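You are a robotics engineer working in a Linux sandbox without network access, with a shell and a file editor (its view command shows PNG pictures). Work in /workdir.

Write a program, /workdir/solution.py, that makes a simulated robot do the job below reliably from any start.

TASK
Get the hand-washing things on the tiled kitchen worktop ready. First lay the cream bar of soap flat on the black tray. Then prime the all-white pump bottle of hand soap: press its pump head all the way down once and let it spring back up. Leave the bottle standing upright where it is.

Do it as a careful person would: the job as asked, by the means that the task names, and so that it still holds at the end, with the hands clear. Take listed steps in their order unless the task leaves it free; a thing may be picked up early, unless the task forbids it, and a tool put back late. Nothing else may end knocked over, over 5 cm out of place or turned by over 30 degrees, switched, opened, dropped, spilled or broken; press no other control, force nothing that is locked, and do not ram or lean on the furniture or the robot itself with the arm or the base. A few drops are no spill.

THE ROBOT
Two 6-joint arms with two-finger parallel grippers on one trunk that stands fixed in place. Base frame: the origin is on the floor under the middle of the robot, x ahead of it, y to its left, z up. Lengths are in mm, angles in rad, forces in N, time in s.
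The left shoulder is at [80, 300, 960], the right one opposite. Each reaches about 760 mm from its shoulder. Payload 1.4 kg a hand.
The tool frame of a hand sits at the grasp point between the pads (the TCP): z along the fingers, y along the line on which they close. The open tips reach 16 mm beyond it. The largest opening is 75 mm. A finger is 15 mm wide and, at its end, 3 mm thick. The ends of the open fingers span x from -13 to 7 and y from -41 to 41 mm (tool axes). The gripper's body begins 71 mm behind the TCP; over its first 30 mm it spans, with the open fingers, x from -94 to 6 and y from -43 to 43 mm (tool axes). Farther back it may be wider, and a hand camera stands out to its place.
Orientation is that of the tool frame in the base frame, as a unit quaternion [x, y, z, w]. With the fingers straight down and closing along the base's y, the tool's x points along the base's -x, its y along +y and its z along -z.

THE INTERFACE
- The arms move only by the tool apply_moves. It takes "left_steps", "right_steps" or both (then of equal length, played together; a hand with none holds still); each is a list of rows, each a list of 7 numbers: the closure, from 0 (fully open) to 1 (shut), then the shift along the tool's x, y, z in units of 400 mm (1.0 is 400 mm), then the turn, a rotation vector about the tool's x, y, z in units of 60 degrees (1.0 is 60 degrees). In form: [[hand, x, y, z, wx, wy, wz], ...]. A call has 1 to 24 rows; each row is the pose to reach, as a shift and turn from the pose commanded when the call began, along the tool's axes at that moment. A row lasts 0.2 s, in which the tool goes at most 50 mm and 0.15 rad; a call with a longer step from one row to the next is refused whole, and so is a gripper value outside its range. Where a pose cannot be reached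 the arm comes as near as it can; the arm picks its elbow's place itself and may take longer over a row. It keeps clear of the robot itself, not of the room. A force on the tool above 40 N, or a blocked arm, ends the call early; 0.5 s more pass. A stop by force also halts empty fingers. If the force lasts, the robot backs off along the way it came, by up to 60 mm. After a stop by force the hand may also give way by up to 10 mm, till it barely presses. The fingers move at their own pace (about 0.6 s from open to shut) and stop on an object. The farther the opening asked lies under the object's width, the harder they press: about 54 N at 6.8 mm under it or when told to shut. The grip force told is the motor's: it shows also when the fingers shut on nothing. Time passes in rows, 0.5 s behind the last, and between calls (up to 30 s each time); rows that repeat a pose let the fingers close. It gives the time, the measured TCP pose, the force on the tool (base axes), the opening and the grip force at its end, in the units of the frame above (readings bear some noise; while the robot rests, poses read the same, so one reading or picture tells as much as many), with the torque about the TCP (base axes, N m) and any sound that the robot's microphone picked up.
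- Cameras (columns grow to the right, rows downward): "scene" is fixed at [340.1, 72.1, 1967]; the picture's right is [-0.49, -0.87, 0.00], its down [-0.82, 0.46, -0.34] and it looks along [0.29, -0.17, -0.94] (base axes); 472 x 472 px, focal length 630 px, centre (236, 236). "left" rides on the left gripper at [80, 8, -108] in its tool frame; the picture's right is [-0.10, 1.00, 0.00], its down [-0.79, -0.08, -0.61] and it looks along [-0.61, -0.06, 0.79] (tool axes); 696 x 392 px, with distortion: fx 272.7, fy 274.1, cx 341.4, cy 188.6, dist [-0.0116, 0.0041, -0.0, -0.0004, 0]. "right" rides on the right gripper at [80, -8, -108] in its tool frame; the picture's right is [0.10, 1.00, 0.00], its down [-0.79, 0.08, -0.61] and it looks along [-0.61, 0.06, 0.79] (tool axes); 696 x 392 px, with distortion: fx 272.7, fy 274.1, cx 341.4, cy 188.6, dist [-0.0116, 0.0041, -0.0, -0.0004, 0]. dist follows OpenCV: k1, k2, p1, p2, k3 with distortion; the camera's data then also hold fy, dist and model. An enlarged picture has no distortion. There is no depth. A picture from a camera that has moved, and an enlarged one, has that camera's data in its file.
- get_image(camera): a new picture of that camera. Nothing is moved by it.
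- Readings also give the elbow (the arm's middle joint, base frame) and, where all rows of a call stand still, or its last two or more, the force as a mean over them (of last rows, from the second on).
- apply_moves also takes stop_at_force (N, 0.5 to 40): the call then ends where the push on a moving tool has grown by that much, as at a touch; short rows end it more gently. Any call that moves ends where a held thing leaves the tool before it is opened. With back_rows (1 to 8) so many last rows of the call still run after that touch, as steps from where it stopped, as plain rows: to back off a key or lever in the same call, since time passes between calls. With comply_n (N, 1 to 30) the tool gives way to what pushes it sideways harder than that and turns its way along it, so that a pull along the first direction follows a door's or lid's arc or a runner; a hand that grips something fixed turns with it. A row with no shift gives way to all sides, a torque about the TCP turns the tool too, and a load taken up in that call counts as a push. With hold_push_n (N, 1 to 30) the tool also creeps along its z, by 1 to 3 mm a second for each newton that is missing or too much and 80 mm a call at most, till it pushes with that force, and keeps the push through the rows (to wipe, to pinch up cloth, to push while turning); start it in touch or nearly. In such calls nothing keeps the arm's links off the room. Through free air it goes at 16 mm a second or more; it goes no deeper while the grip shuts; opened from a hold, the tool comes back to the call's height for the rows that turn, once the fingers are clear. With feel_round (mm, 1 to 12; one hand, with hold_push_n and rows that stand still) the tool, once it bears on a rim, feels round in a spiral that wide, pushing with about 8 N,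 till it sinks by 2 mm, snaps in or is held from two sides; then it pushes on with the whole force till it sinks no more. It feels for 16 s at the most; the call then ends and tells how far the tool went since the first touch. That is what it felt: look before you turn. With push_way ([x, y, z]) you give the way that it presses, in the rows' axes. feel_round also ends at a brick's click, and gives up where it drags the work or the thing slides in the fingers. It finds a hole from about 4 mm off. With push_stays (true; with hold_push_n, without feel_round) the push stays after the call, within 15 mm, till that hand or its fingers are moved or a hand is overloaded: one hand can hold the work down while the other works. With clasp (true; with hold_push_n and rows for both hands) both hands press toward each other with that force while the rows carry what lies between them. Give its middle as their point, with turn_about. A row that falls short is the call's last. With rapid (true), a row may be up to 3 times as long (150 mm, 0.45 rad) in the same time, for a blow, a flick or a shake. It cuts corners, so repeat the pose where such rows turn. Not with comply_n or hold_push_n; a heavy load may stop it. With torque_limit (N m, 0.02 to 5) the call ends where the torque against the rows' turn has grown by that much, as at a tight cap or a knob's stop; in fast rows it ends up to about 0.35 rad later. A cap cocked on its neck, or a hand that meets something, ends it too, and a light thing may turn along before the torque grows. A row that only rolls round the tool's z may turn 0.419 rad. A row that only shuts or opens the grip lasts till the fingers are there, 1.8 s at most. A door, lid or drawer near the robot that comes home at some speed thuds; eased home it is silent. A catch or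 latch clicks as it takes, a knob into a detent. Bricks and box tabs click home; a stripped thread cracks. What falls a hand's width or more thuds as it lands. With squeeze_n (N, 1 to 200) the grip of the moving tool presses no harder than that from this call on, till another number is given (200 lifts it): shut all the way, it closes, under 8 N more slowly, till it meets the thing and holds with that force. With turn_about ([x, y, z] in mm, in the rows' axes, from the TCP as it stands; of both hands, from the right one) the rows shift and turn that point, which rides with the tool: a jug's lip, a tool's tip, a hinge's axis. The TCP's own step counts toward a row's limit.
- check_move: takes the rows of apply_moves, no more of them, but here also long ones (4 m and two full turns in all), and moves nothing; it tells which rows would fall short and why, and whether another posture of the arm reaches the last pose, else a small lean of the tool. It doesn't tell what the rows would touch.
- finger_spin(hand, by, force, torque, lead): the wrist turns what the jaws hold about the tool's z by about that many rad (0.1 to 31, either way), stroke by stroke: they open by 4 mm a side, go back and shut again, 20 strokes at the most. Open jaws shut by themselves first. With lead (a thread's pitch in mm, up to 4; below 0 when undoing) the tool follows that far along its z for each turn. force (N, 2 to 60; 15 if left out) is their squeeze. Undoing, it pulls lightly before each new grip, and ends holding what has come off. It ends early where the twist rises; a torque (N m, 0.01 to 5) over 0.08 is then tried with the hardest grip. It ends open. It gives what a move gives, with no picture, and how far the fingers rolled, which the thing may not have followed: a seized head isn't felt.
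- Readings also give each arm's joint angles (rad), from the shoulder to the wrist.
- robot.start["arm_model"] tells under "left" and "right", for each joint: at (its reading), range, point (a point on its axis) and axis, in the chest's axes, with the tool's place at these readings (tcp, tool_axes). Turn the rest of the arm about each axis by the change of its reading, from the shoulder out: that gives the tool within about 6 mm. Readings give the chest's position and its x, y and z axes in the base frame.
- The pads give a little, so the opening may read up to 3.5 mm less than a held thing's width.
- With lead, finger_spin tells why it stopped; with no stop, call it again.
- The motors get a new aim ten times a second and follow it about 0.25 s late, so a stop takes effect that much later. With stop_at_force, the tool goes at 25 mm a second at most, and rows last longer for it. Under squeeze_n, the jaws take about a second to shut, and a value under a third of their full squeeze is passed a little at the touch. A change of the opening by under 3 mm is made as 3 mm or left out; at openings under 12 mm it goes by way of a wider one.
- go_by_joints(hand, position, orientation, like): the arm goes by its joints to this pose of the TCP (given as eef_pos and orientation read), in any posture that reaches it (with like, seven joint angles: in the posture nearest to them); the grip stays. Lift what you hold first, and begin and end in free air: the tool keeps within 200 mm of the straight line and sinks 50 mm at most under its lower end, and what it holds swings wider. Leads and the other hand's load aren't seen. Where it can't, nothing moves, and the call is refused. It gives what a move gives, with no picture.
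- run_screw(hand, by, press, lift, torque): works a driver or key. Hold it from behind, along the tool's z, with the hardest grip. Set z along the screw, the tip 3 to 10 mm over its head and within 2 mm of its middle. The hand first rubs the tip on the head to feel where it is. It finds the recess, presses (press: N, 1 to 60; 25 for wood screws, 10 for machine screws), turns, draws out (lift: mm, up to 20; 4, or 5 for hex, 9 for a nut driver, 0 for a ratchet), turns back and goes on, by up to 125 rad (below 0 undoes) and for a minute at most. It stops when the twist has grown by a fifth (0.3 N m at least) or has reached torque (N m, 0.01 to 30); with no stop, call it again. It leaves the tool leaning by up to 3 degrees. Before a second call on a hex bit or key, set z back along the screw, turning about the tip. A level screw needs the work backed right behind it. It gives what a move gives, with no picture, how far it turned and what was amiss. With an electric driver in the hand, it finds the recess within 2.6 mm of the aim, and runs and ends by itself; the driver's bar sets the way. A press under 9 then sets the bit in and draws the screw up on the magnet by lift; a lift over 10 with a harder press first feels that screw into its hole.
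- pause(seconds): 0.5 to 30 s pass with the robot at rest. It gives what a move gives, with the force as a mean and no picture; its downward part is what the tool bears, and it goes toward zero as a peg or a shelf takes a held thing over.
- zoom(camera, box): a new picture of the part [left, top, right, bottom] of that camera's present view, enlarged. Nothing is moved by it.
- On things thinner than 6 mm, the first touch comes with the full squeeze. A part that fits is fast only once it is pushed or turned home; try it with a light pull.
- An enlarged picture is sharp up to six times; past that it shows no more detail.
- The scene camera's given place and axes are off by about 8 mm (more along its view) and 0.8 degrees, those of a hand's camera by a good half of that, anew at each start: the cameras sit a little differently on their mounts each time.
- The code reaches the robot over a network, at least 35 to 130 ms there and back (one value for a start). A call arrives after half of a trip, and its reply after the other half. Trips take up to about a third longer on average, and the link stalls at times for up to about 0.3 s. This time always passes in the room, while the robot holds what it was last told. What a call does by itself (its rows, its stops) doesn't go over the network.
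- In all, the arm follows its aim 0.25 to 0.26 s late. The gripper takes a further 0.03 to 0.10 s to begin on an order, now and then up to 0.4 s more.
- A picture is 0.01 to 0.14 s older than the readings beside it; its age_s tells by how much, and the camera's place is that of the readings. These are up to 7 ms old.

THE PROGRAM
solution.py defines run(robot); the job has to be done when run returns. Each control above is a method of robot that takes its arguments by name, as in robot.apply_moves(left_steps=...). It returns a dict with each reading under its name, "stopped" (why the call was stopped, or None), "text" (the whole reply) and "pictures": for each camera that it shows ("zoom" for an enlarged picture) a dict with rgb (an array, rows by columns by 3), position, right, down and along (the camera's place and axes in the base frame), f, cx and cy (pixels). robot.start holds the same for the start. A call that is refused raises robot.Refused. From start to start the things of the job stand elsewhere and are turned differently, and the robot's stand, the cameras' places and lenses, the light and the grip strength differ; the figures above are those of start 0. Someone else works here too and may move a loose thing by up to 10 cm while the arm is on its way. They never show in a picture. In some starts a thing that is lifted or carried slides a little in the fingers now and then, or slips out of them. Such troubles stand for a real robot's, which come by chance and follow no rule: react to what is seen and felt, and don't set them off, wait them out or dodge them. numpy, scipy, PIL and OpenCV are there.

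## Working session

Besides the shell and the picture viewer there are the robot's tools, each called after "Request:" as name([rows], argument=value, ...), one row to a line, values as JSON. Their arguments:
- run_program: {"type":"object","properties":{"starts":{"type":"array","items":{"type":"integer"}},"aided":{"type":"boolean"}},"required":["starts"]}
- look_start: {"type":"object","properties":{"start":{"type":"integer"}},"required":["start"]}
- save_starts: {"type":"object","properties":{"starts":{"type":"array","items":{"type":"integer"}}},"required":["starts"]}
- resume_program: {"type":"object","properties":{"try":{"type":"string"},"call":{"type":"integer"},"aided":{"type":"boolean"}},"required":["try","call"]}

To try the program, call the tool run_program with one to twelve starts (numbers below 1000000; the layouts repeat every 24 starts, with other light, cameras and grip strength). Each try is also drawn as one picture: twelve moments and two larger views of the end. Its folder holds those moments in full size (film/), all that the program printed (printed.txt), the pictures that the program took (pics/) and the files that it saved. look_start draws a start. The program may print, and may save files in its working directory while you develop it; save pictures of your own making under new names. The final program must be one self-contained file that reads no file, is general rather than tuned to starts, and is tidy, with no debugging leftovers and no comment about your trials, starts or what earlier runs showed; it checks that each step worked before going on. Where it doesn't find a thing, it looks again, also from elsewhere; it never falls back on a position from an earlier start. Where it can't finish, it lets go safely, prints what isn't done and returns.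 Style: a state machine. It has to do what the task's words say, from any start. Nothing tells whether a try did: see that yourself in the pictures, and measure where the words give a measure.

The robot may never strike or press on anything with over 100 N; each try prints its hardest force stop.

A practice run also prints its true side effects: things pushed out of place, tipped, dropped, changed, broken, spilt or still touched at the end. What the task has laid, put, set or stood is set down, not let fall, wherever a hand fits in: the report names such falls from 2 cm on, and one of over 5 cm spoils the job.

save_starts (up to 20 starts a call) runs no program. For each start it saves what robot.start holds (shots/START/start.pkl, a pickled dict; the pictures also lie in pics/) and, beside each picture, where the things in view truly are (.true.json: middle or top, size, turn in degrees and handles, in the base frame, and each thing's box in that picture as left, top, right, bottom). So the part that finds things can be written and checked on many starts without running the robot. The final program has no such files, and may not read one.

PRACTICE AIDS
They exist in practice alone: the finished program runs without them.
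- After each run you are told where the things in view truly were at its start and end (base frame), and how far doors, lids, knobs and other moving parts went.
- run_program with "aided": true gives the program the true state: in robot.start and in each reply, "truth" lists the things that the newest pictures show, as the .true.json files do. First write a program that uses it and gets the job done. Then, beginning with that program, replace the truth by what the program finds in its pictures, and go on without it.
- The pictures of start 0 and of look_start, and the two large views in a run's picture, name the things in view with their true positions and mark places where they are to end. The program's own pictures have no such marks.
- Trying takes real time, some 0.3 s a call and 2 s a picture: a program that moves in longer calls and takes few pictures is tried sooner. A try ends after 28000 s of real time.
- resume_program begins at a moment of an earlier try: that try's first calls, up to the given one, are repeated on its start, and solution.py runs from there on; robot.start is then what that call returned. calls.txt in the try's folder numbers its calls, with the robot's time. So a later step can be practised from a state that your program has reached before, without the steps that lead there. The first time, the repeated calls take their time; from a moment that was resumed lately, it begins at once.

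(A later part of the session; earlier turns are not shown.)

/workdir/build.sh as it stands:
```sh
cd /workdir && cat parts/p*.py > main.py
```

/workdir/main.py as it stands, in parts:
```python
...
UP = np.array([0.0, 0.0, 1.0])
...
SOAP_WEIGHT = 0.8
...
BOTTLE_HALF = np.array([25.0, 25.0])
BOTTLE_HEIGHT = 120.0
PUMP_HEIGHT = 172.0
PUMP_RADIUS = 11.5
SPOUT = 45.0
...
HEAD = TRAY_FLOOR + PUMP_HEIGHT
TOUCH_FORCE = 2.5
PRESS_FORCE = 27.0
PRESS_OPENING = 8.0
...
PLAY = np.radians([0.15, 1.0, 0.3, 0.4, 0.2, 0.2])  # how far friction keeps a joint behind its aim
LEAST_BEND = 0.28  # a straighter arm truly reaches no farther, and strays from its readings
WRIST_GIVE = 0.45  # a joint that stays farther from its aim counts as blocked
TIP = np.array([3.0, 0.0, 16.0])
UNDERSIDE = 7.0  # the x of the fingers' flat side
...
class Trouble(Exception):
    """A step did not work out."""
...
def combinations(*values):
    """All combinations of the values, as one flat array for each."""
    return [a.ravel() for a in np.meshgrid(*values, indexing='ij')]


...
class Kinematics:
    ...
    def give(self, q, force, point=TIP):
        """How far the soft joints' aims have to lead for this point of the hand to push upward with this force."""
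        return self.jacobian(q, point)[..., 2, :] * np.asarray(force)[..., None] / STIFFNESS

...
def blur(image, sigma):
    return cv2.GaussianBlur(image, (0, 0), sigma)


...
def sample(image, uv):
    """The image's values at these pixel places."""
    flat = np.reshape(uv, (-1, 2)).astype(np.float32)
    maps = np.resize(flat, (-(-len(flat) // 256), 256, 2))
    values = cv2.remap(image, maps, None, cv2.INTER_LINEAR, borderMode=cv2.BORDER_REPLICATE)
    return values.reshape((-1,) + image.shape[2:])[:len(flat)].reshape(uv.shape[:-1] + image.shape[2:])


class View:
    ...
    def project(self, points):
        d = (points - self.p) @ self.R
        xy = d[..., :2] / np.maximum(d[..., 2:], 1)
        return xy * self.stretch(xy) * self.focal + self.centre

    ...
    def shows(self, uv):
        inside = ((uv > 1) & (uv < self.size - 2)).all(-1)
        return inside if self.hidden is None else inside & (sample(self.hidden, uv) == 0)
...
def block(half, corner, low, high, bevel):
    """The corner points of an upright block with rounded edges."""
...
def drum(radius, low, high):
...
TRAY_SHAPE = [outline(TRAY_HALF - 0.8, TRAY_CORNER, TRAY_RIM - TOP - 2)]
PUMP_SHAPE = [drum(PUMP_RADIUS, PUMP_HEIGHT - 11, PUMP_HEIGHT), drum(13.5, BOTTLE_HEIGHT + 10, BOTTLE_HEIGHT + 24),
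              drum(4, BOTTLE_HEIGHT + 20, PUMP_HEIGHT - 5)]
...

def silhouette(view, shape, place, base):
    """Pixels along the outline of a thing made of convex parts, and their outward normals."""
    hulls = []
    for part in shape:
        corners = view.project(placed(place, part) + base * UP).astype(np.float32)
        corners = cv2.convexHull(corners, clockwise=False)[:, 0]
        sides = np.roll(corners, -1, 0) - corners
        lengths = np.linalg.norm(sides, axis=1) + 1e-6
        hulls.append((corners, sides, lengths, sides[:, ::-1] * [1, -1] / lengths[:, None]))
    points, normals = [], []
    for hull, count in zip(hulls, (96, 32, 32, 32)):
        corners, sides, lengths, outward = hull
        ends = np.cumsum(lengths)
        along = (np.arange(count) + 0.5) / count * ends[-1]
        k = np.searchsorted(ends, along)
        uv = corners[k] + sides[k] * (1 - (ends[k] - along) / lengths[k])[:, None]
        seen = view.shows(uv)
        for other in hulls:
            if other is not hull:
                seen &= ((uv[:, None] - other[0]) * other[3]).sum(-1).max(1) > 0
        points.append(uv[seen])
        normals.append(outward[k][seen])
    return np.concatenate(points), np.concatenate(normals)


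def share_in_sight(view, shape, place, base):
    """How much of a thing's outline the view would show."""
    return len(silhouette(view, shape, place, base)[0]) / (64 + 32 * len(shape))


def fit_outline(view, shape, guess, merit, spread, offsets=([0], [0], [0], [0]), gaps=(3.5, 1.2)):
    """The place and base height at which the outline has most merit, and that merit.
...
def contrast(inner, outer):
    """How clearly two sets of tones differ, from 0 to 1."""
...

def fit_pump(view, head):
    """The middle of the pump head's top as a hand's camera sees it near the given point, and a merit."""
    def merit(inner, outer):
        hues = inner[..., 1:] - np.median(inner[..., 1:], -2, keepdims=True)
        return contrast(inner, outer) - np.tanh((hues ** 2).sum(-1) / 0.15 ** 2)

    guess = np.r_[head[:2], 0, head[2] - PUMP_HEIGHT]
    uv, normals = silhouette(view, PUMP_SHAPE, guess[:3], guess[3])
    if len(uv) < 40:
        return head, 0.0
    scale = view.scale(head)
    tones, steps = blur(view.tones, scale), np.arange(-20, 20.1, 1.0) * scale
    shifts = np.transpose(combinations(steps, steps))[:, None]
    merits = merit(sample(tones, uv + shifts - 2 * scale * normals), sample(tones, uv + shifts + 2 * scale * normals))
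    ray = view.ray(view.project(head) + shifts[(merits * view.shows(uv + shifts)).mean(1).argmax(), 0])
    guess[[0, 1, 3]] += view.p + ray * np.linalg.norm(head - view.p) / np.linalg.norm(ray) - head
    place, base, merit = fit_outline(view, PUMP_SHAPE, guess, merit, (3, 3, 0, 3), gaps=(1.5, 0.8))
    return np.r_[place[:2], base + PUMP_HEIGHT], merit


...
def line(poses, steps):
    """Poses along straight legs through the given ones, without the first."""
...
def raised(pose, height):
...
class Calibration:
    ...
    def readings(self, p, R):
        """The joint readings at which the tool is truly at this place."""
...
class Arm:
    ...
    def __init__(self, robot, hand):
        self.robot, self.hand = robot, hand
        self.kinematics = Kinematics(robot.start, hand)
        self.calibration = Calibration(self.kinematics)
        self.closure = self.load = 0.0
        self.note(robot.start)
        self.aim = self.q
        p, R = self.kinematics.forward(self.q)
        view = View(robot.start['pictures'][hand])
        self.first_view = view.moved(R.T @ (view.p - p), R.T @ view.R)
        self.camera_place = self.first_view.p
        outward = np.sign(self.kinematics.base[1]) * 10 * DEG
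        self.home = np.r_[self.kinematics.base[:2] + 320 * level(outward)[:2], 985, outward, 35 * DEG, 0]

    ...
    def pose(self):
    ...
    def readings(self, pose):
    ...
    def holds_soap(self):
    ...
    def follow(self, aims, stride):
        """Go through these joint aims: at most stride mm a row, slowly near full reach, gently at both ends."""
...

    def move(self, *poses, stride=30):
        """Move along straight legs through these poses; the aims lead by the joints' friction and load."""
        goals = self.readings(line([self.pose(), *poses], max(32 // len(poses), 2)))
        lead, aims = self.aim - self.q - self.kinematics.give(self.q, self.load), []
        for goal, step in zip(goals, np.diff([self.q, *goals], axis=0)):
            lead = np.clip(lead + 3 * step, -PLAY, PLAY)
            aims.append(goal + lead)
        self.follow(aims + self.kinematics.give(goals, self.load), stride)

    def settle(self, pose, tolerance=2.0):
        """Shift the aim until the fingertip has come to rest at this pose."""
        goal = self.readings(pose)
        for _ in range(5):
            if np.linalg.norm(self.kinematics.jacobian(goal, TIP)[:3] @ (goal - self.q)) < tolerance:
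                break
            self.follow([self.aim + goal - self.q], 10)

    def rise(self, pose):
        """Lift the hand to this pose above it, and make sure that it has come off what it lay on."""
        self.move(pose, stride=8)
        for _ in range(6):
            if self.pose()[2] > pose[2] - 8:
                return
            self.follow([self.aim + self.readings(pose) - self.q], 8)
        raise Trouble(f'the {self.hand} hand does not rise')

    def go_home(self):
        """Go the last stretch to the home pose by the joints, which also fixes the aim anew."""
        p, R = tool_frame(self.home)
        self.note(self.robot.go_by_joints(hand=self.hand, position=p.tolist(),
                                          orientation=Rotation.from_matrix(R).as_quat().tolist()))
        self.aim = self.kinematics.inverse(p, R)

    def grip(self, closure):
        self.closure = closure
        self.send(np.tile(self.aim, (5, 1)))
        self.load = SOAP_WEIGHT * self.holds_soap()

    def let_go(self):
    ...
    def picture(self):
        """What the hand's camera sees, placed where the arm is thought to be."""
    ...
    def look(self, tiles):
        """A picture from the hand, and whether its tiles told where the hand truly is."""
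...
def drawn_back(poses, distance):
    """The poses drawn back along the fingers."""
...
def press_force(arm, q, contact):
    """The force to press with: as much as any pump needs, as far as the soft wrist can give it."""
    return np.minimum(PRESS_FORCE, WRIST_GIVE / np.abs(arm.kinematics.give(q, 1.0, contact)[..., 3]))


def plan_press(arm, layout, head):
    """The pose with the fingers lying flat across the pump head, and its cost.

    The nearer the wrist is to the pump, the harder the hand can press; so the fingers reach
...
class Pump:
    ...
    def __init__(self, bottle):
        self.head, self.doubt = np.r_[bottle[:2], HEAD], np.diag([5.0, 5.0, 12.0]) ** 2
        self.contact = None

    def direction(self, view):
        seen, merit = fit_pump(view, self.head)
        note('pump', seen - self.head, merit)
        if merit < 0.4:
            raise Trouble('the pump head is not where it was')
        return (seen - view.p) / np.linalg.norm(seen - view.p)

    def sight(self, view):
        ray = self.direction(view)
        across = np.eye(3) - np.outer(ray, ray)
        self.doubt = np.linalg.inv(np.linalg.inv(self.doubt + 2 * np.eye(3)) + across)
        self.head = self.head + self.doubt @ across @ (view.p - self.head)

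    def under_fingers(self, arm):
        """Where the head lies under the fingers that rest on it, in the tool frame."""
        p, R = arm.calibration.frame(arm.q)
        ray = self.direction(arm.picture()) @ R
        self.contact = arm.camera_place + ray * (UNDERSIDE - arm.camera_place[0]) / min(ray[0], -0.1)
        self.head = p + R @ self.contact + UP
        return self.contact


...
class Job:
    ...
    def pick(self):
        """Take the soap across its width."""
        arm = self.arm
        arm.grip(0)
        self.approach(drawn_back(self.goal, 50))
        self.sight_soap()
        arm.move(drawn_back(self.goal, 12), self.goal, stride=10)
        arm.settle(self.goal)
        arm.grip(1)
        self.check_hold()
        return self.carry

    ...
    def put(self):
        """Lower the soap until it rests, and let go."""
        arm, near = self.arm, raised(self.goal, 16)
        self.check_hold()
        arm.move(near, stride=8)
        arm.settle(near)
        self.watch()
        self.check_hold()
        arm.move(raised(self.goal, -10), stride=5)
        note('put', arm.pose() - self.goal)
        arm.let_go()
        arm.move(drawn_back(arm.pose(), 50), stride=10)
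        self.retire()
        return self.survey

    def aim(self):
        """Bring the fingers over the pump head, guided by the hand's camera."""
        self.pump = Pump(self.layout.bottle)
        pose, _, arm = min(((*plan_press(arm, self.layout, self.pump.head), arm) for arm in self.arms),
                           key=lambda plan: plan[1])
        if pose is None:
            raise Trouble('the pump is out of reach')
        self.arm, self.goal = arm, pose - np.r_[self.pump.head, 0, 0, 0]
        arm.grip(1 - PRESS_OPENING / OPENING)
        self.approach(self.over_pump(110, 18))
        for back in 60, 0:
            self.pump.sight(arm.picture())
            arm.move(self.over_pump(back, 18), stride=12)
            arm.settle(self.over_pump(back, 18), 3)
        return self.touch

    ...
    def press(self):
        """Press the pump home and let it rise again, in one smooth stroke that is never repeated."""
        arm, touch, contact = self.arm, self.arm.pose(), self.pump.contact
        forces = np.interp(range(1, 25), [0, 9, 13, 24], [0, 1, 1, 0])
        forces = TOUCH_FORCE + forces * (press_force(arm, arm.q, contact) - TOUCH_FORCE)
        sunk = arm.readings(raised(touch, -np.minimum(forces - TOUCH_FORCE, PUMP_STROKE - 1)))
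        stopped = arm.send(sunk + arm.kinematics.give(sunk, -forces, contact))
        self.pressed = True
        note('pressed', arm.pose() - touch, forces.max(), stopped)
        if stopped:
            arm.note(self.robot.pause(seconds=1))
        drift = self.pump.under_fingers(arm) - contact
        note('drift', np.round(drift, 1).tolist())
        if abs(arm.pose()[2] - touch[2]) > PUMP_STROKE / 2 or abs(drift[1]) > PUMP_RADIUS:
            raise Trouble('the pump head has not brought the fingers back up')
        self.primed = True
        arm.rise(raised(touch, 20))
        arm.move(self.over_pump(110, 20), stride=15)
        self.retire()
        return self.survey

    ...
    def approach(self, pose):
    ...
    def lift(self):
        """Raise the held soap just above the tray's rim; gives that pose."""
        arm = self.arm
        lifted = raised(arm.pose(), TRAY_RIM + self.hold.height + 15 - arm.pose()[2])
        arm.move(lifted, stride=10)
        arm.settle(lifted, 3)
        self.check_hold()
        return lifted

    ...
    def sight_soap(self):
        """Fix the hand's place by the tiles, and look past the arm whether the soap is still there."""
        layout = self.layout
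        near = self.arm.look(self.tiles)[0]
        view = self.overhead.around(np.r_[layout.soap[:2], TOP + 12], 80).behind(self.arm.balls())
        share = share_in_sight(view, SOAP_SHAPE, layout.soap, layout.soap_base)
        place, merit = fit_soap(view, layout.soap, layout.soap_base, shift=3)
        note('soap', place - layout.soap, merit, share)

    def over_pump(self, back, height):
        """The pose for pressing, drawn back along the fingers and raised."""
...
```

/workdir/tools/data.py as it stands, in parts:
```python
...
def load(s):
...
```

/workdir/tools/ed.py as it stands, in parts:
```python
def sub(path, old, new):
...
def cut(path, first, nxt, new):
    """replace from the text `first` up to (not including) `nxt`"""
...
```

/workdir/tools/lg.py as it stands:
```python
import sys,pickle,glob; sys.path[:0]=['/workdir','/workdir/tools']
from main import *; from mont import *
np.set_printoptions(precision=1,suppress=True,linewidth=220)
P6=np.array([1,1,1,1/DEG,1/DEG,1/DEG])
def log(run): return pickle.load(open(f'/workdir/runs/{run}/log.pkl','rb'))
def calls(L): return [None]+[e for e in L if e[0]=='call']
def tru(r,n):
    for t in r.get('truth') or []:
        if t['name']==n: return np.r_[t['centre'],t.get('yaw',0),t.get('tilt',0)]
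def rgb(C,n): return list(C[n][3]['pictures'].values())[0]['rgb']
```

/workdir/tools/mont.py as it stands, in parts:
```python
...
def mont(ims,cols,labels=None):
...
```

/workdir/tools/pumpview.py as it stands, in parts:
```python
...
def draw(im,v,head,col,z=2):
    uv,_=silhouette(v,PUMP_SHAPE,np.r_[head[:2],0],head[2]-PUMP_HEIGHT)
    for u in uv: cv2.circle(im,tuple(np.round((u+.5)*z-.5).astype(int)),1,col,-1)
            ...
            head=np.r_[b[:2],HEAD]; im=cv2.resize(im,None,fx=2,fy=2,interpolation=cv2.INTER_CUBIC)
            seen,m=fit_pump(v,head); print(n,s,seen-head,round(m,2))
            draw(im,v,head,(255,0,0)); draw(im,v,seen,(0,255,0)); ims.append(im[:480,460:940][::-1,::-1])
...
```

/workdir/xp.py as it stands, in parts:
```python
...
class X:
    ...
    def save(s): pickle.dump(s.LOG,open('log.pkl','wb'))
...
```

View /workdir/view/a.png

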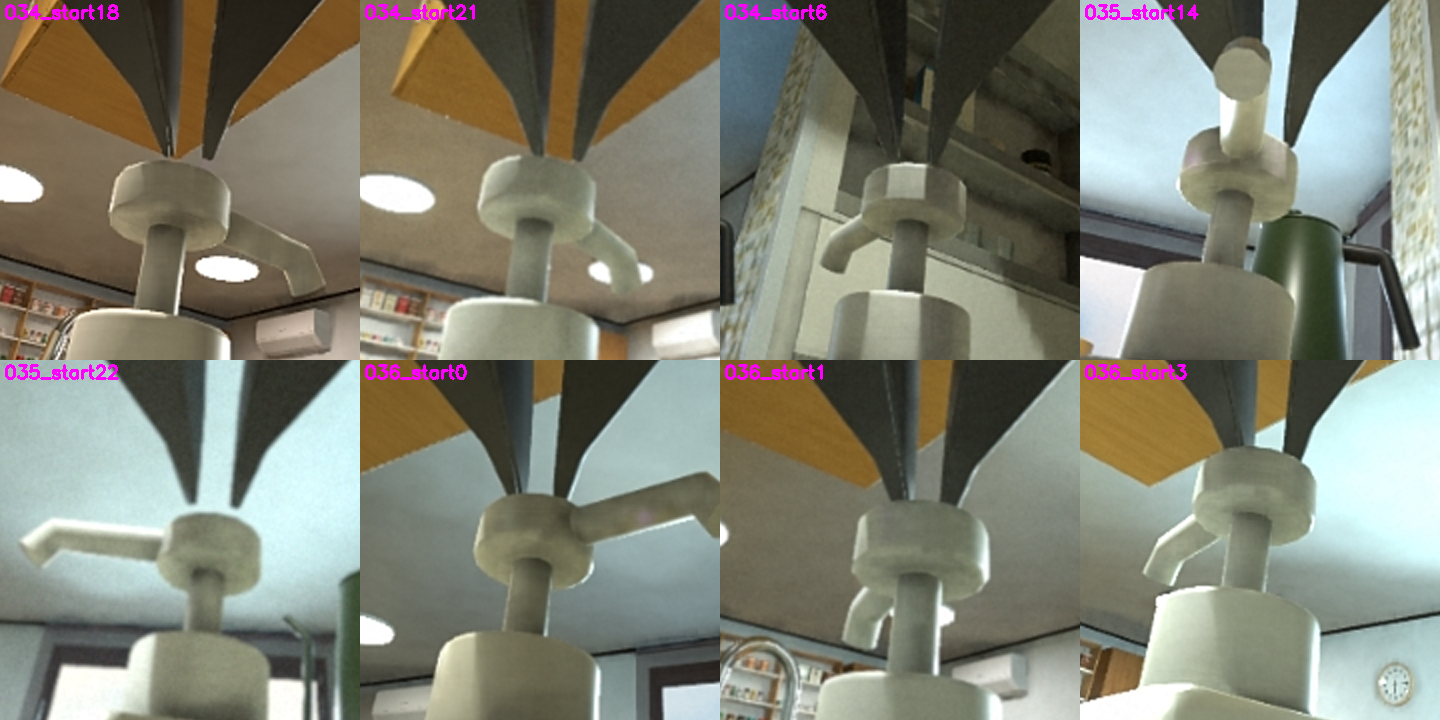

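```bash
cd /workdir/tools && cat > e1.py <<'E'
from ed import *
cut(2,'PUMP_SHAPE = [drum','def silhouette','''HEAD_SHAPE = drum(PUMP_RADIUS, PUMP_HEIGHT - 11, PUMP_HEIGHT)
COLLAR_SHAPE = drum(13.5, BOTTLE_HEIGHT + 10, BOTTLE_HEIGHT + 24)
SPOUT_SHAPE = drum(4, 0, SPOUT - 7)[:, ::-1] + (PUMP_HEIGHT - 5) * UP
PUMP_SHAPE = [HEAD_SHAPE, COLLAR_SHAPE, SPOUT_SHAPE, drum(4, BOTTLE_HEIGHT + 20, PUMP_HEIGHT - 5)]
BOTTLE_SHAPE = [block(BOTTLE_HALF, 7, 0, BOTTLE_HEIGHT, 5), HEAD_SHAPE, COLLAR_SHAPE]


def shares(shape):
    """How many points stand for the outline of each part: more for the larger ones."""
    sizes = np.array([np.linalg.norm(np.ptp(part, axis=0)) for part in shape])
    return np.round((64 + 32 * len(shape)) * sizes / sizes.sum()).astype(int)


''')
sub(2,"zip(hulls, (96, 32, 32, 32))","zip(hulls, shares(shape))")
sub(2,"/ (64 + 32 * len(shape))\n\n\ndef fit_outline","/ shares(shape).sum()\n\n\ndef fit_outline")
cut(2,'def fit_pump',None,'''def fit_pump(view, head, yaw):
    """The middle of the pump head's top as a hand's camera sees it near the given point, and a merit.

    The spout points across one of the sides of the bottle, which is turned by yaw.
    """
    def merit(inner, outer):
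        hues = inner[..., 1:] - np.median(inner[..., 1:], -2, keepdims=True)
        return contrast(inner, outer) - np.tanh((hues ** 2).sum(-1) / 0.15 ** 2)

    scale, steps = view.scale(head), np.arange(-16, 16.1, 1.0)
    tones, shifts = blur(view.tones, scale), np.transpose(combinations(steps, steps))[:, None]
    trials = []
    for spout in yaw + np.arange(4) * np.pi / 2:
        uv, normals = silhouette(view, PUMP_SHAPE, np.r_[head[:2], spout], head[2] - PUMP_HEIGHT)
        if len(uv) < 40:
            return head, 0.0
        uv = uv + scale * shifts
        merits = merit(sample(tones, uv - 2 * scale * normals), sample(tones, uv + 2 * scale * normals))
        merits = (merits * view.shows(uv)).mean(1) - (shifts ** 2).sum((1, 2)) / 50 ** 2
        trials.append((merits.max(), spout, scale * shifts[merits.argmax(), 0]))
    _, spout, shift = max(trials, key=lambda trial: trial[0])
    ray = view.ray(view.project(head) + shift)
    x, y, z = view.p + ray * np.linalg.norm(head - view.p) / np.linalg.norm(ray)
    place, base, merit = fit_outline(view, PUMP_SHAPE, np.r_[x, y, spout, z - PUMP_HEIGHT], merit, (3, 3, 0.1, 3),
                                     gaps=(1.5, 0.8))
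    return np.r_[place[:2], base + PUMP_HEIGHT], merit
''')
E
python3 e1.py && cd .. && sh build.sh && cd tools && cat > pumptest.py <<'E'
from pumpview import *
import main,time
from multiprocessing import Pool
S=pickle.load(open('pumpset.pkl','rb'))
last={}
f0=main.fit_outline
def fo(*a,**k):
    r=f0(*a,**k); last['r']=r; return r
main.fit_outline=fo
def one(k):
    run,n,v,im,b,s=S[k]; head=np.r_[b[:2],HEAD]; rng=np.random.default_rng(k); t=time.time()
    seen,m=main.fit_pump(v,head,b[2]); t=time.time()-t; r=last.get('r'); ray=(seen-v.p)/np.linalg.norm(seen-v.p); P=np.eye(3)-np.outer(ray,ray); errs=[]
    for _ in range(3):
        d=P@rng.normal(size=3); d=d/np.linalg.norm(d)*7+ray*rng.normal()*5
        s2,m2=main.fit_pump(v,head+d,b[2]); r2=(s2-v.p)/np.linalg.norm(s2-v.p); errs.append(np.linalg.norm(np.cross(r2,ray))*np.linalg.norm(seen-v.p))
    im=cv2.resize(im,None,fx=2,fy=2,interpolation=cv2.INTER_CUBIC)
    if r:
        uv,_=silhouette(v,PUMP_SHAPE,r[0],r[1])
        for u in uv: cv2.circle(im,tuple(np.round((u+.5)*2-.5).astype(int)),1,(0,255,0),-1)
    c=np.clip((v.project(head-15*UP)*2).astype(int),120,[1392-120,784-120])
    return k,m,np.linalg.norm(P@(seen-head)),max(errs),t,im[c[1]-120:c[1]+120,c[0]-120:c[0]+120][::-1,::-1]
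if __name__=='__main__':
    R=Pool(2).map(one,range(len(S)))
    A=np.array([r[1:5] for r in R]); np.set_printoptions(precision=2)
    print('merit/off/err/t pct',np.percentile(A,[0,5,50,95,100],axis=0).T)
    W=sorted(R,key=lambda r:-(max(r[3],0)/2+max(0.6-r[1],0)*20+max(r[2]-6,0)/2))[:18]
    print([(S[r[0]][0],S[r[0]][1],round(r[1],2),round(r[2],1),round(r[3],1)) for r in W])
    save('/workdir/view/a.png',mont([r[5] for r in W],6,[f'{S[r[0]][0][:3]}/{S[r[0]][0][9:]} {S[r[0]][1]}' for r in W]))
E
python3 pumptest.py 2>&1 | sed 's/np.float[0-9]*//g'
```

```text
merit/off/err/t pct [[ 0.39  0.47  0.58  0.75  0.82]
 [ 0.23  1.85  5.17  8.63 16.65]
 [ 0.03  0.06  0.41  5.68 40.03]
 [ 0.16  0.19  0.27  0.37  0.43]]
[('031_start74', 59, (0.44), (16.6), (35.4)), ('031_start74', 48, (0.65), (14.6), (40.0)), ('031_start74', 51, (0.58), (13.1), (31.6)), ('031_start74', 57, (0.56), (16.6), (23.1)), ('036_start2', 101, (0.52), (5.1), (19.1)), ('033_start3', 59, (0.52), (5.6), (18.2)), ('034_start6', 55, (0.55), (3.7), (17.8)), ('031_start74', 61, (0.49), (15.2), (0.6)), ('034_start6', 69, (0.48), (2.8), (8.1)), ('033_start0', 60, (0.43), (9.5), (0.7)), ('034_start6', 64, (0.5), (3.3), (5.7)), ('028_start2', 63, (0.46), (8.7), (1.4)), ('028_start2', 71, (0.48), (9.5), (1.1)), ('031_start26', 63, (0.55), (8.3), (4.9)), ('031_start27', 60, (0.41), (5.9), (1.5)), ('029_start22', 63, (0.55), (8.1), (4.5)), ('029_start22', 53, (0.39), (2.2), (0.1)), ('030_start22', 59, (0.51), (8.5), (1.9))]
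```

View /workdir/view/a.png

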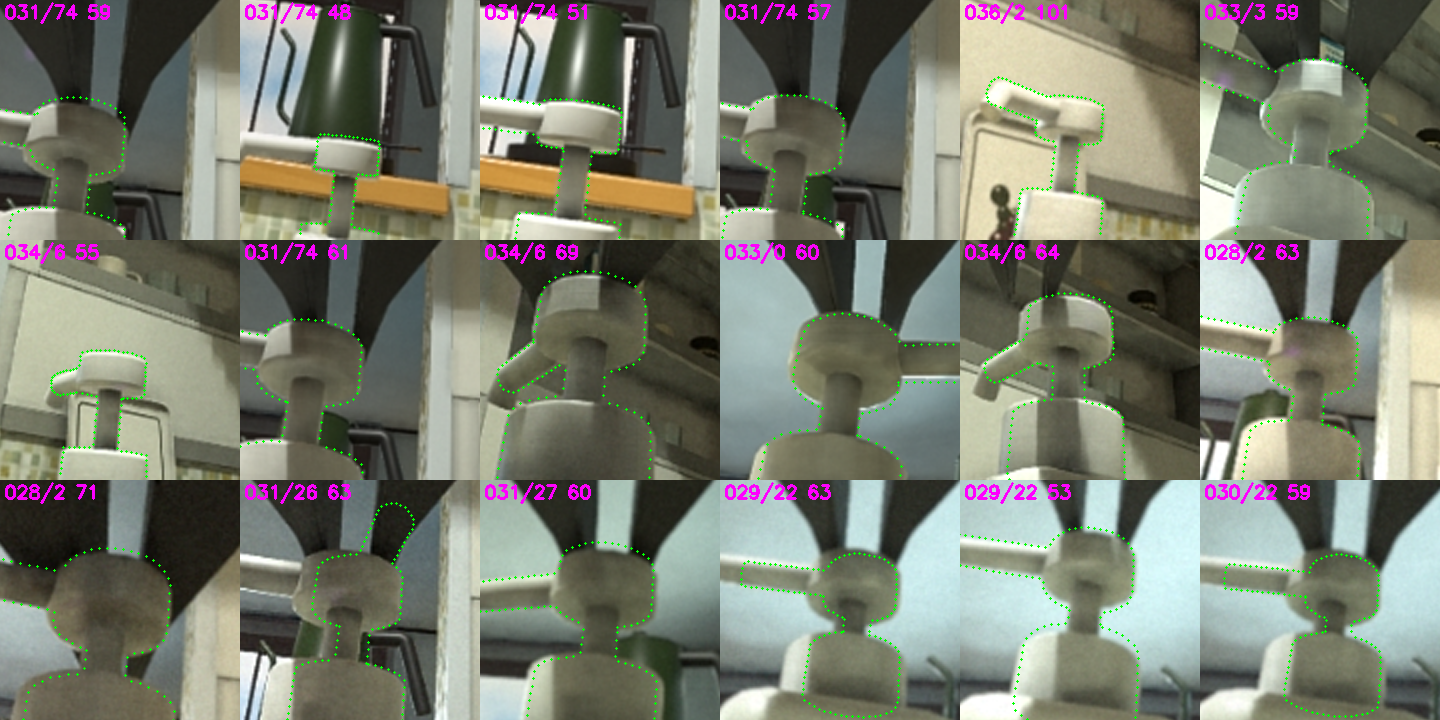

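```bash
cd /workdir/tools && cat > e1.py <<'E'
from ed import *
cut(2,'HEAD_SHAPE = drum','def shares','''BOTTLE_SHAPE = [block(BOTTLE_HALF, 7, 0, BOTTLE_HEIGHT, 5), drum(PUMP_RADIUS, PUMP_HEIGHT - 11, PUMP_HEIGHT),
                drum(13.5, BOTTLE_HEIGHT + 10, BOTTLE_HEIGHT + 24)]
NEAR_BOTTLE_SHAPE = [block(BOTTLE_HALF, 7, BOTTLE_HEIGHT - 45, BOTTLE_HEIGHT + 3, 7), *BOTTLE_SHAPE[1:],
                     drum(4, BOTTLE_HEIGHT, PUMP_HEIGHT - 5), drum(4, 0, SPOUT - 7)[:, ::-1] + (PUMP_HEIGHT - 5) * UP]


''')
cut(2,'def fit_pump',None,'''def fit_pump(view, head, yaw):
    """The middle of the pump head's top as a hand's camera sees it near the given point, and a merit.

    The spout points across one of the sides of the bottle, which is turned by yaw.
    """
    scale, turns, sizes = view.scale(head), np.arange(4) * np.pi / 2, [1]
    for gap, reach in (2.0, 21), (1.2, 5), (0.8, 2):
        steps = np.arange(-reach, reach + 0.1, 0.6 * gap)
        tones, shifts = blur(view.tones, scale * gap / 2), np.transpose(combinations(steps, steps))
        trials = []
        for spout, size in itertools.product(yaw + turns, sizes):
            point = view.p + (head - view.p) / size
            uv, normals = silhouette(view, NEAR_BOTTLE_SHAPE, np.r_[point[:2], spout], point[2] - PUMP_HEIGHT)
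            if len(uv) < 40:
                return head, 0.0
            uv = uv + scale * shifts[:, None]
            inner, outer = (sample(tones, uv + side * scale * gap * normals) for side in (-1, 1))
            odd = inner - np.median(inner, -2, keepdims=True)
            odd[..., 0] = np.minimum(odd[..., 0] + 0.5, 0) / 2
            merits = ((contrast(inner, outer) - np.tanh((odd ** 2).sum(-1) / 0.15 ** 2)) * view.shows(uv)).mean(1)
            merits -= (shifts ** 2).sum(1) / 60 ** 2
            trials.append((merits.max(), spout, point, shifts[merits.argmax()]))
        merit, yaw, point, shift = max(trials, key=lambda trial: trial[0])
        ray = view.ray(view.project(point) + scale * shift)
        head = view.p + ray * np.linalg.norm(point - view.p) / np.linalg.norm(ray)
        turns, sizes = np.array([-0.07, 0, 0.07]), [0.96, 1, 1.04]
    return head, merit
''')
sub('pumptest.py',"""    if r:
        uv,_=silhouette(v,PUMP_SHAPE,r[0],r[1])
""","""    if 1:
        uv,_=silhouette(v,NEAR_BOTTLE_SHAPE[:4],np.r_[seen[:2],b[2]],seen[2]-PUMP_HEIGHT)
""")
sub('pumpview.py',"PUMP_SHAPE,np.r_[head[:2],0]","NEAR_BOTTLE_SHAPE[1:4],np.r_[head[:2],0]")
sub('pumpview.py',"fit_pump(v,head)","fit_pump(v,head,b[2])")
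E
python3 e1.py && cd .. && sh build.sh && cd tools && python3 pumptest.py 2>&1 | sed 's/np.float[0-9]*//g'
```

```text
merit/off/err/t pct [[ 0.37  0.44  0.55  0.65  0.77]
 [ 0.41  1.67  4.99  9.01 17.8 ]
 [ 0.13  0.23  0.57  1.84 45.02]
 [ 0.08  0.09  0.12  0.19  0.21]]
[('031_start74', 48, (0.55), (14.8), (45.0)), ('036_start2', 101, (0.49), (5.4), (20.4)), ('031_start74', 59, (0.4), (17.8), (0.4)), ('034_start6', 55, (0.53), (3.8), (16.9)), ('031_start74', 57, (0.47), (16.7), (0.8)), ('031_start74', 61, (0.44), (15.4), (0.4)), ('033_start3', 47, (0.45), (3.4), (10.3)), ('030_start3', 67, (0.37), (7.1), (1.7)), ('031_start26', 63, (0.44), (8.2), (1.7)), ('029_start3', 51, (0.38), (3.6), (1.5)), ('028_start2', 63, (0.45), (9.0), (1.0)), ('028_start2', 71, (0.5), (10.3), (1.9)), ('031_start74', 51, (0.56), (13.3), (0.5)), ('031_start3', 62, (0.43), (6.6), (1.3)), ('031_start27', 60, (0.45), (7.1), (1.4)), ('031_start2', 61, (0.52), (9.2), (1.8)), ('029_start3', 67, (0.41), (5.9), (0.4)), ('033_start0', 60, (0.5), (9.2), (0.8))]
```

View /workdir/view/a.png

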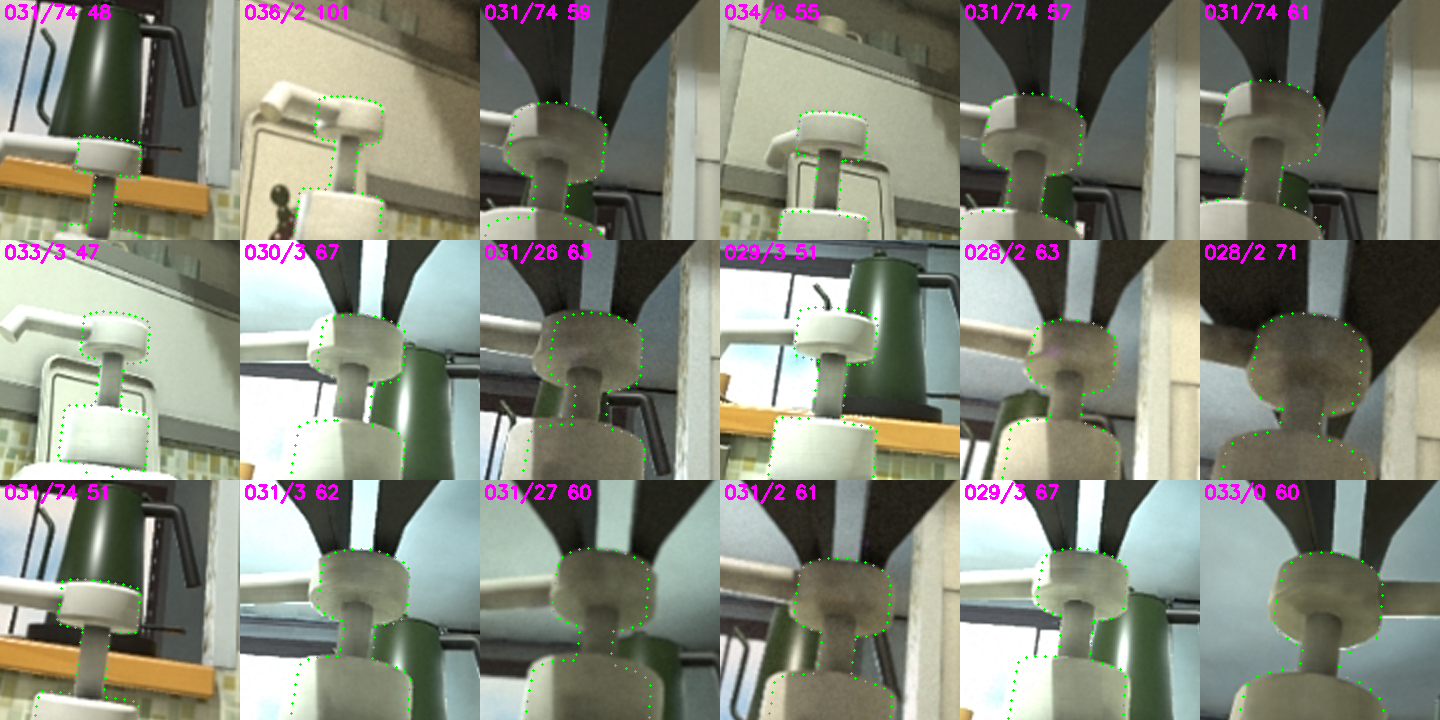

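```bash
cd /workdir/tools && cat > sag.py <<'E'
from lg import *
import re,collections
for run in sys.argv[1:]:
    st=None; Z=collections.defaultdict(list)
    for l in open(f'/workdir/runs/{run}/trace.txt'):
        if l.startswith('>'): st=l.split()[1]
        m=re.match(r'\s+settle \d+ \[([^\]]*)\]',l)
        if m: Z[st].append(float(m.group(1).split()[2]))
    print(run,{k:(len(v),round(np.mean(v),1),round(np.std(v),1)) for k,v in Z.items()}.__repr__().replace('np.float64',''))
E
python3 sag.py 036_start0 036_start1 036_start2 036_start3 034_start6 034_start18 034_start21 035_start14 035_start22; grep -v "watch\|^    [0-9]*      " ../runs/036_start3/trace.txt | head -60 | cut -c1-190
```

```text
036_start0 {'pick': (4, (-4.0), (0.9)), 'carry': (2, (-4.9), (1.8)), 'put': (2, (-5.6), (0.1)), 'aim': (3, (-7.0), (1.2))}
036_start1 {'pick': (4, (-2.9), (1.2)), 'carry': (2, (-1.0), (0.2)), 'put': (2, (-6.8), (8.3)), 'aim': (3, (-3.6), (1.1))}
036_start2 {'push': (2, (-2.2), (2.2)), 'pick': (2, (-3.8), (1.2)), 'carry': (1, (-4.7), (0.0)), 'put': (1, (-4.0), (0.0)), 'aim': (39, (-6.0), (1.0)), 'touch': (31, (-5.4), (0.6))}
036_start3 {'pick': (6, (-3.5), (0.7)), 'carry': (3, (-6.8), (1.3)), 'put': (2, (-0.9), (0.1)), 'push': (2, (-2.9), (1.1)), 'aim': (3, (-5.7), (0.6)), 'touch': (1, (-7.2), (0.0))}
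034_start6 {'aim': (3, (-4.2), (1.5)), 'touch': (2, (-2.0), (3.2))}
034_start18 {'aim': (3, (-3.4), (0.0))}
034_start21 {'aim': (3, (-4.2), (0.7))}
035_start14 {'aim': (3, (-4.6), (1.0)), 'touch': (1, (-15.8), (0.0))}
035_start22 {'aim': (3, (-4.1), (0.8)), 'touch': (5, (-21.2), (10.2))}
> prepare 0  
> survey 7  
    16 found [626.7  68.  157.8] 0.53 1.0
   soap [626.7  68.  157.8] tray [ 648.3 -217.    80.9] bottle [ 642.2 -266.4   80.6] | true [633.  73. 892. 159.   0.] [ 655. -214.  889.  -99.    0.] [ 647. -263.  957.  171.    0.] 12s
> calibrate 16  
   look 18 left True pose [577.8 106.  948.9 -21.   34.1  -4.1] moved [-7.1 -4.3 -1.7 -1.1 -0.2 -4.1] 1.4s
   look 20 left True pose [412.6 -51.7 949.9 -45.7  24.2  -1. ] moved [-0.1  2.  -1.9  0.1 -0.5 -0.2] 1.1s
   look 26 right True pose [536.4 -18.6 956.4  26.5  36.3  -2.7] moved [-7.6  2.4  5.5 -2.8  1.9 -2.3] 1.8s
   look 36 right True pose [ 599.4 -445.   952.3  -13.5   34.4    1.4] moved [-0.5  0.7  0.4  1.5  0.   1.4] 1.6s
> survey 38  
    42 found [626.8  68.  157.9] 0.53 1.0
   soap [626.8  68.  157.9] tray [ 648.3 -217.    80.9] bottle [ 642.2 -266.4   80.5] | true [633.  73. 892. 159.   0.] [ 655. -214.  889.  -99.    0.] [ 647. -263.  957.  171.    0.] 5s
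> choose 42  
> pick 42 left Hold(tilt=0.7330382858376184, along=-4, cost=0.5, height=5.0) [[623.   69.5 885.  -22.1  42.    0. ]]
   grip 43 left 0 75.0
   settle 47 [-0.6  0.9 -4.2] -> [ 0.8  0.  -2.2 -0.3 -0.1  0. ] 3
   look 49 left True pose [591.7  81.8 919.7 -22.7  41.7  -0. ] moved [-1.2 -0.4 -0.2 -0.2 -0.1 -0. ] 1.3s
    50 soap [-1.  -0.   1.6] -0.03 0.5
   settle 52 [-2.7  0.3 -3. ] -> [ 1.5 -0.4 -1.  -0.1  0.1 -0.3] 1
   grip 53 left 1 47.3
> carry 53 left 
   settle 55 [-1.4  0.8 -8.4] -> [ 0.2  0.7 -1.   0.2 -0.2  0.2] 1
   look 58 left True pose [566.2  58.8 913.5  24.1  41.4  -0.3] moved [ 0.3  0.4 -0.5 -0.7 -0.3 -0.8] 1.4s
> put 58 left  [[566.4  58.3 885.   24.8  42.    0. ]]
   settle 59 [-0.7 -0.7 -0.8] -> [-0.7 -0.7 -0.8 -0.2 -0.5  0.1] 0
    61 put [ 0.5 -1.6 -1.1 -0.2  0.  -0.3]
   grip 62 left 0.21 59.5
> survey 65  
    69 found [569.4  58.1  26.2] 0.6 1.0
   soap [569.4  58.1  26.2] tray [ 648.2 -216.8   80.9] bottle [ 642.2 -266.4   80.6] | true [ 575.   63.  892. -154.    0.] [ 655. -214.  889.  -99.    0.] [ 647. -263.  957.  171.    0.] 5
> choose 69  
> pick 69 right Hold(tilt=0.7330382858376184, along=-4, cost=0.5, height=5.0) [[565.8  56.3 885.   26.2  42.    0. ]]
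   grip 70 right 0 75.0
   settle 72 [-1.2 -2.3 -4.6] -> [-1.1  0.3 -2.2  0.5 -0.6  0.2] 1
   look 74 right True pose [535.5  42.  919.1  26.8  41.5   0.1] moved [ 0.8  0.2 -0.8  0.1  0.1 -0.1] 1.3s
    75 soap [-0.3 -0.2  0.1] 0.44 0.5
   settle 77 [-1.6 -0.4 -2.5] -> [ 0.5 -0.8 -1.7 -0.1 -0.4 -0. ] 1
   grip 78 right 1 47.3
> carry 78 right 
   settle 81 [-1.  -1.  -5.3] -> [ 0.3  0.5 -0.   0.1 -0.3 -0. ] 2
   STOP 83 stopped in row 22 (right hand): the held thing left the tool; the commanded pose is now the measured one
  TROUBLE the right arm stopped in row 22 (right hand): the held thing left the tool; the commanded pose is now the measured one
> recover 83 right 
> survey 88  
    92 found [585.8 -23.4  16.2] 0.65 1.0
   soap [585.8 -23.4  16.2] tray [ 648.3 -216.9   80.9] bottle [ 642.2 -266.4   80.6] | true [ 591.  -20.  892. -164.    0.] [ 655. -214.  889.  -99.    0.] [ 647. -263.  957.  171.    0.] 5
> choose 92  
> push 92 right  [[559.8 -68.4 889.   27.8  42.    0. ]
 [580.8 -32.  889.   27.8  42.    0. ]]
   grip 93 right 1 0.0
   settle 97 [-2.7 -2.8 -4. ] -> [ 0.5 -0.6 -1.8 -0.1 -0.2 -0.1] 1
   look 99 right True pose [559.9 -70.2 919.   27.4  41.8  -0.3] moved [-0.4 -1.2  1.8 -0.3  0.1 -0.2] 1.1s
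    100 soap [ 0.  -0.   0.7] 0.62 0.67
   settle 101 [ 0.7  0.  -1.8] -> [ 0.7  0.  -1.8 -0.  -0.3 -0.1] 0
> survey 105  
    109 found [590.   -5.5  13.8] 0.61 1.0
   soap [590.   -5.5  13.8] tray [ 648.4 -216.9   80.9] bottle [ 642.3 -266.3   -9.4] | true [ 595.   -1.  892. -166.    0.] [ 655. -214.  889.  -99.    0.] [ 647. -263.  957.  171.    0.] 5
> choose 109  
> pick 109 right Hold(tilt=0.7330382858376184, along=-4, cost=0.5, height=5.0) [[586.1  -6.4 885.   13.8  42.    0. ]]
   grip 110 right 0 75.0
```

```bash
cd /workdir/tools && cat > e1.py <<'E'
from ed import *
sub(1,"PRESS_FORCE = 27.0","PRESS_FORCE = 25.0")
sub(1,"WRIST_GIVE = 0.45  # a joint that stays farther from its aim counts as blocked\n","SAG = 0.45  # the empty hand hangs as if it bore so many newtons\n")
sub(5,'''    """The force to press with: as much as any pump needs, as far as the soft wrist can give it."""
    return np.minimum(PRESS_FORCE, WRIST_GIVE / np.abs(arm.kinematics.give(q, 1.0, contact)[..., 3]))
''','''    """The force to press with: as much as any pump needs, as far as the soft wrist can give it.

    A wrist that stays 0.45 rad from its aim counts as blocked; it goes near that only where force is scarce.
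    """
    per_newton = np.abs(arm.kinematics.give(q, 1.0, contact)[..., 3])
    return np.minimum(PRESS_FORCE, np.interp(per_newton, [0.016, 0.025], [0.40, 0.44]) / per_newton)
''')
sub(4,"        self.closure = self.load = 0.0\n","        self.closure = 0.0\n")
cut(4,"    def move(self, *poses","    def settle",'''    def sag(self, q):
        """How far the aims have to lead to bear the hand and what it holds."""
        return self.kinematics.give(q, SAG + SOAP_WEIGHT * self.holds_soap())

    def move(self, *poses, stride=30):
        """Move along straight legs through these poses; the aims lead by the joints' friction and sag."""
        goals = self.readings(line([self.pose(), *poses], max(32 // len(poses), 2)))
        lead, aims = self.aim - self.q - self.sag(self.q), []
        for goal, step in zip(goals, np.diff([self.q, *goals], axis=0)):
            lead = np.clip(lead + 3 * step, -PLAY, PLAY)
            aims.append(goal + lead)
        self.follow(aims + self.sag(goals), stride)

''')
cut(4,"    def rise(self, pose):","    def go_home",'''    def rise(self, pose):
        """Lift the hand to this pose, wherever a stop may have left its aim, and take the aim up from there."""
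        self.move(pose, stride=8)
        for _ in range(6):
            if self.pose()[2] > pose[2] - 5:
                resting = self.q + self.sag(self.q)
                self.aim = np.clip(self.aim, resting - PLAY, resting + PLAY)
                return
            self.follow([self.aim + self.readings(pose) - self.q], 8)
        raise Trouble(f'the {self.hand} hand does not rise')

''')
sub(4,"        self.load = SOAP_WEIGHT * self.holds_soap()\n","")
sub(4,"        self.load = 0.0\n","")
sub(6,"""        arm.move(lifted, stride=10)
        arm.settle(lifted, 3)
""","""        arm.rise(lifted)
""")
sub(6,"raised(self.goal, -10), stride=5","raised(self.goal, -13), stride=5")
sub(6,"        self.contact = None\n","        self.yaw, self.contact = bottle[2], None\n")
sub(6,"fit_pump(view, self.head)","fit_pump(view, self.head, self.yaw)")
sub(6,"        if merit < 0.4:\n            raise Trouble('the pump head","        if merit < 0.33:\n            raise Trouble('the pump head")
cut(6,"    def sight(self, view):","    def under_fingers",'''    def sight(self, view):
        """Draw the estimate toward the line of sight; a wide miss puts the earlier sightings in doubt."""
        ray = self.direction(view)
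        across = np.eye(3) - np.outer(ray, ray)
        miss = across @ (view.p - self.head)
        doubt = self.doubt + (2 + max(np.linalg.norm(miss) - 4, 0) ** 2) * np.eye(3)
        self.doubt = np.linalg.inv(np.linalg.inv(doubt) + across)
        self.head = self.head + self.doubt @ miss

''')
sub(6,"""        self.approach(self.over_pump(110, 18))
        for back in 60, 0:
            self.pump.sight(arm.picture())
            arm.move(self.over_pump(back, 18), stride=12)
            arm.settle(self.over_pump(back, 18), 3)
""","""        self.approach(self.over_pump(110, 22))
        for back, height in (65, 22), (0, 18):
            arm.move(self.over_pump(back, height), stride=12)
            arm.settle(self.over_pump(back, height), 3)
            self.pump.sight(arm.picture())
""")
sub(6,"""        arm = self.arm
        self.pump.sight(arm.picture())
        for _ in range(3):""","""        arm = self.arm
        for _ in range(3):""")
sub(6,"""        arm.rise(raised(touch, 20))
        arm.move(self.over_pump(110, 20), stride=15)
""","""        arm.rise(raised(touch, 22))
        arm.move(raised(drawn_back(touch, 110), 40), stride=15)
""")
sub(6,"        near = self.arm.look(self.tiles)[0]\n","        self.arm.look(self.tiles)\n")
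E
python3 e1.py && cd .. && sh build.sh && cat > tools/summ.py <<'E'
"""one line per run: states, troubles, press"""
import sys,glob,re
for d in sorted(sum([glob.glob(f'/workdir/runs/{a}*') for a in sys.argv[1:]],[]),key=lambda d:(d.split('/')[-1][:3],int(d.split('start')[-1]))):
    out=[]
    for l in open(d+'/trace.txt'):
        w=l.split()
        if l.startswith('>') and w[1] in('pick','push','drag','put','search','give_up','aim'): out.append(w[1]+(w[3][0].upper() if len(w)>3 else ''))
        elif 'TROUBLE' in l: out.append('!'+l.strip()[8:58]+'!')
        elif len(w)>1 and w[1]=='contact': out.append('c'+''.join(l.split('contact')[1].split(']')[0].split()[1:]))
        elif len(w)>1 and w[1]=='pressed': out.append('F'+l.split(']')[1][1:20].strip())
        elif len(w)>1 and w[1]=='drift': out.append('d'+''.join(w[3:]))
        elif 'Traceback' in l: out.append('CRASH')
    print(d.split('/')[-1].replace('start',''),' '.join(out)[:420])
E
```

```text
(no output)
```

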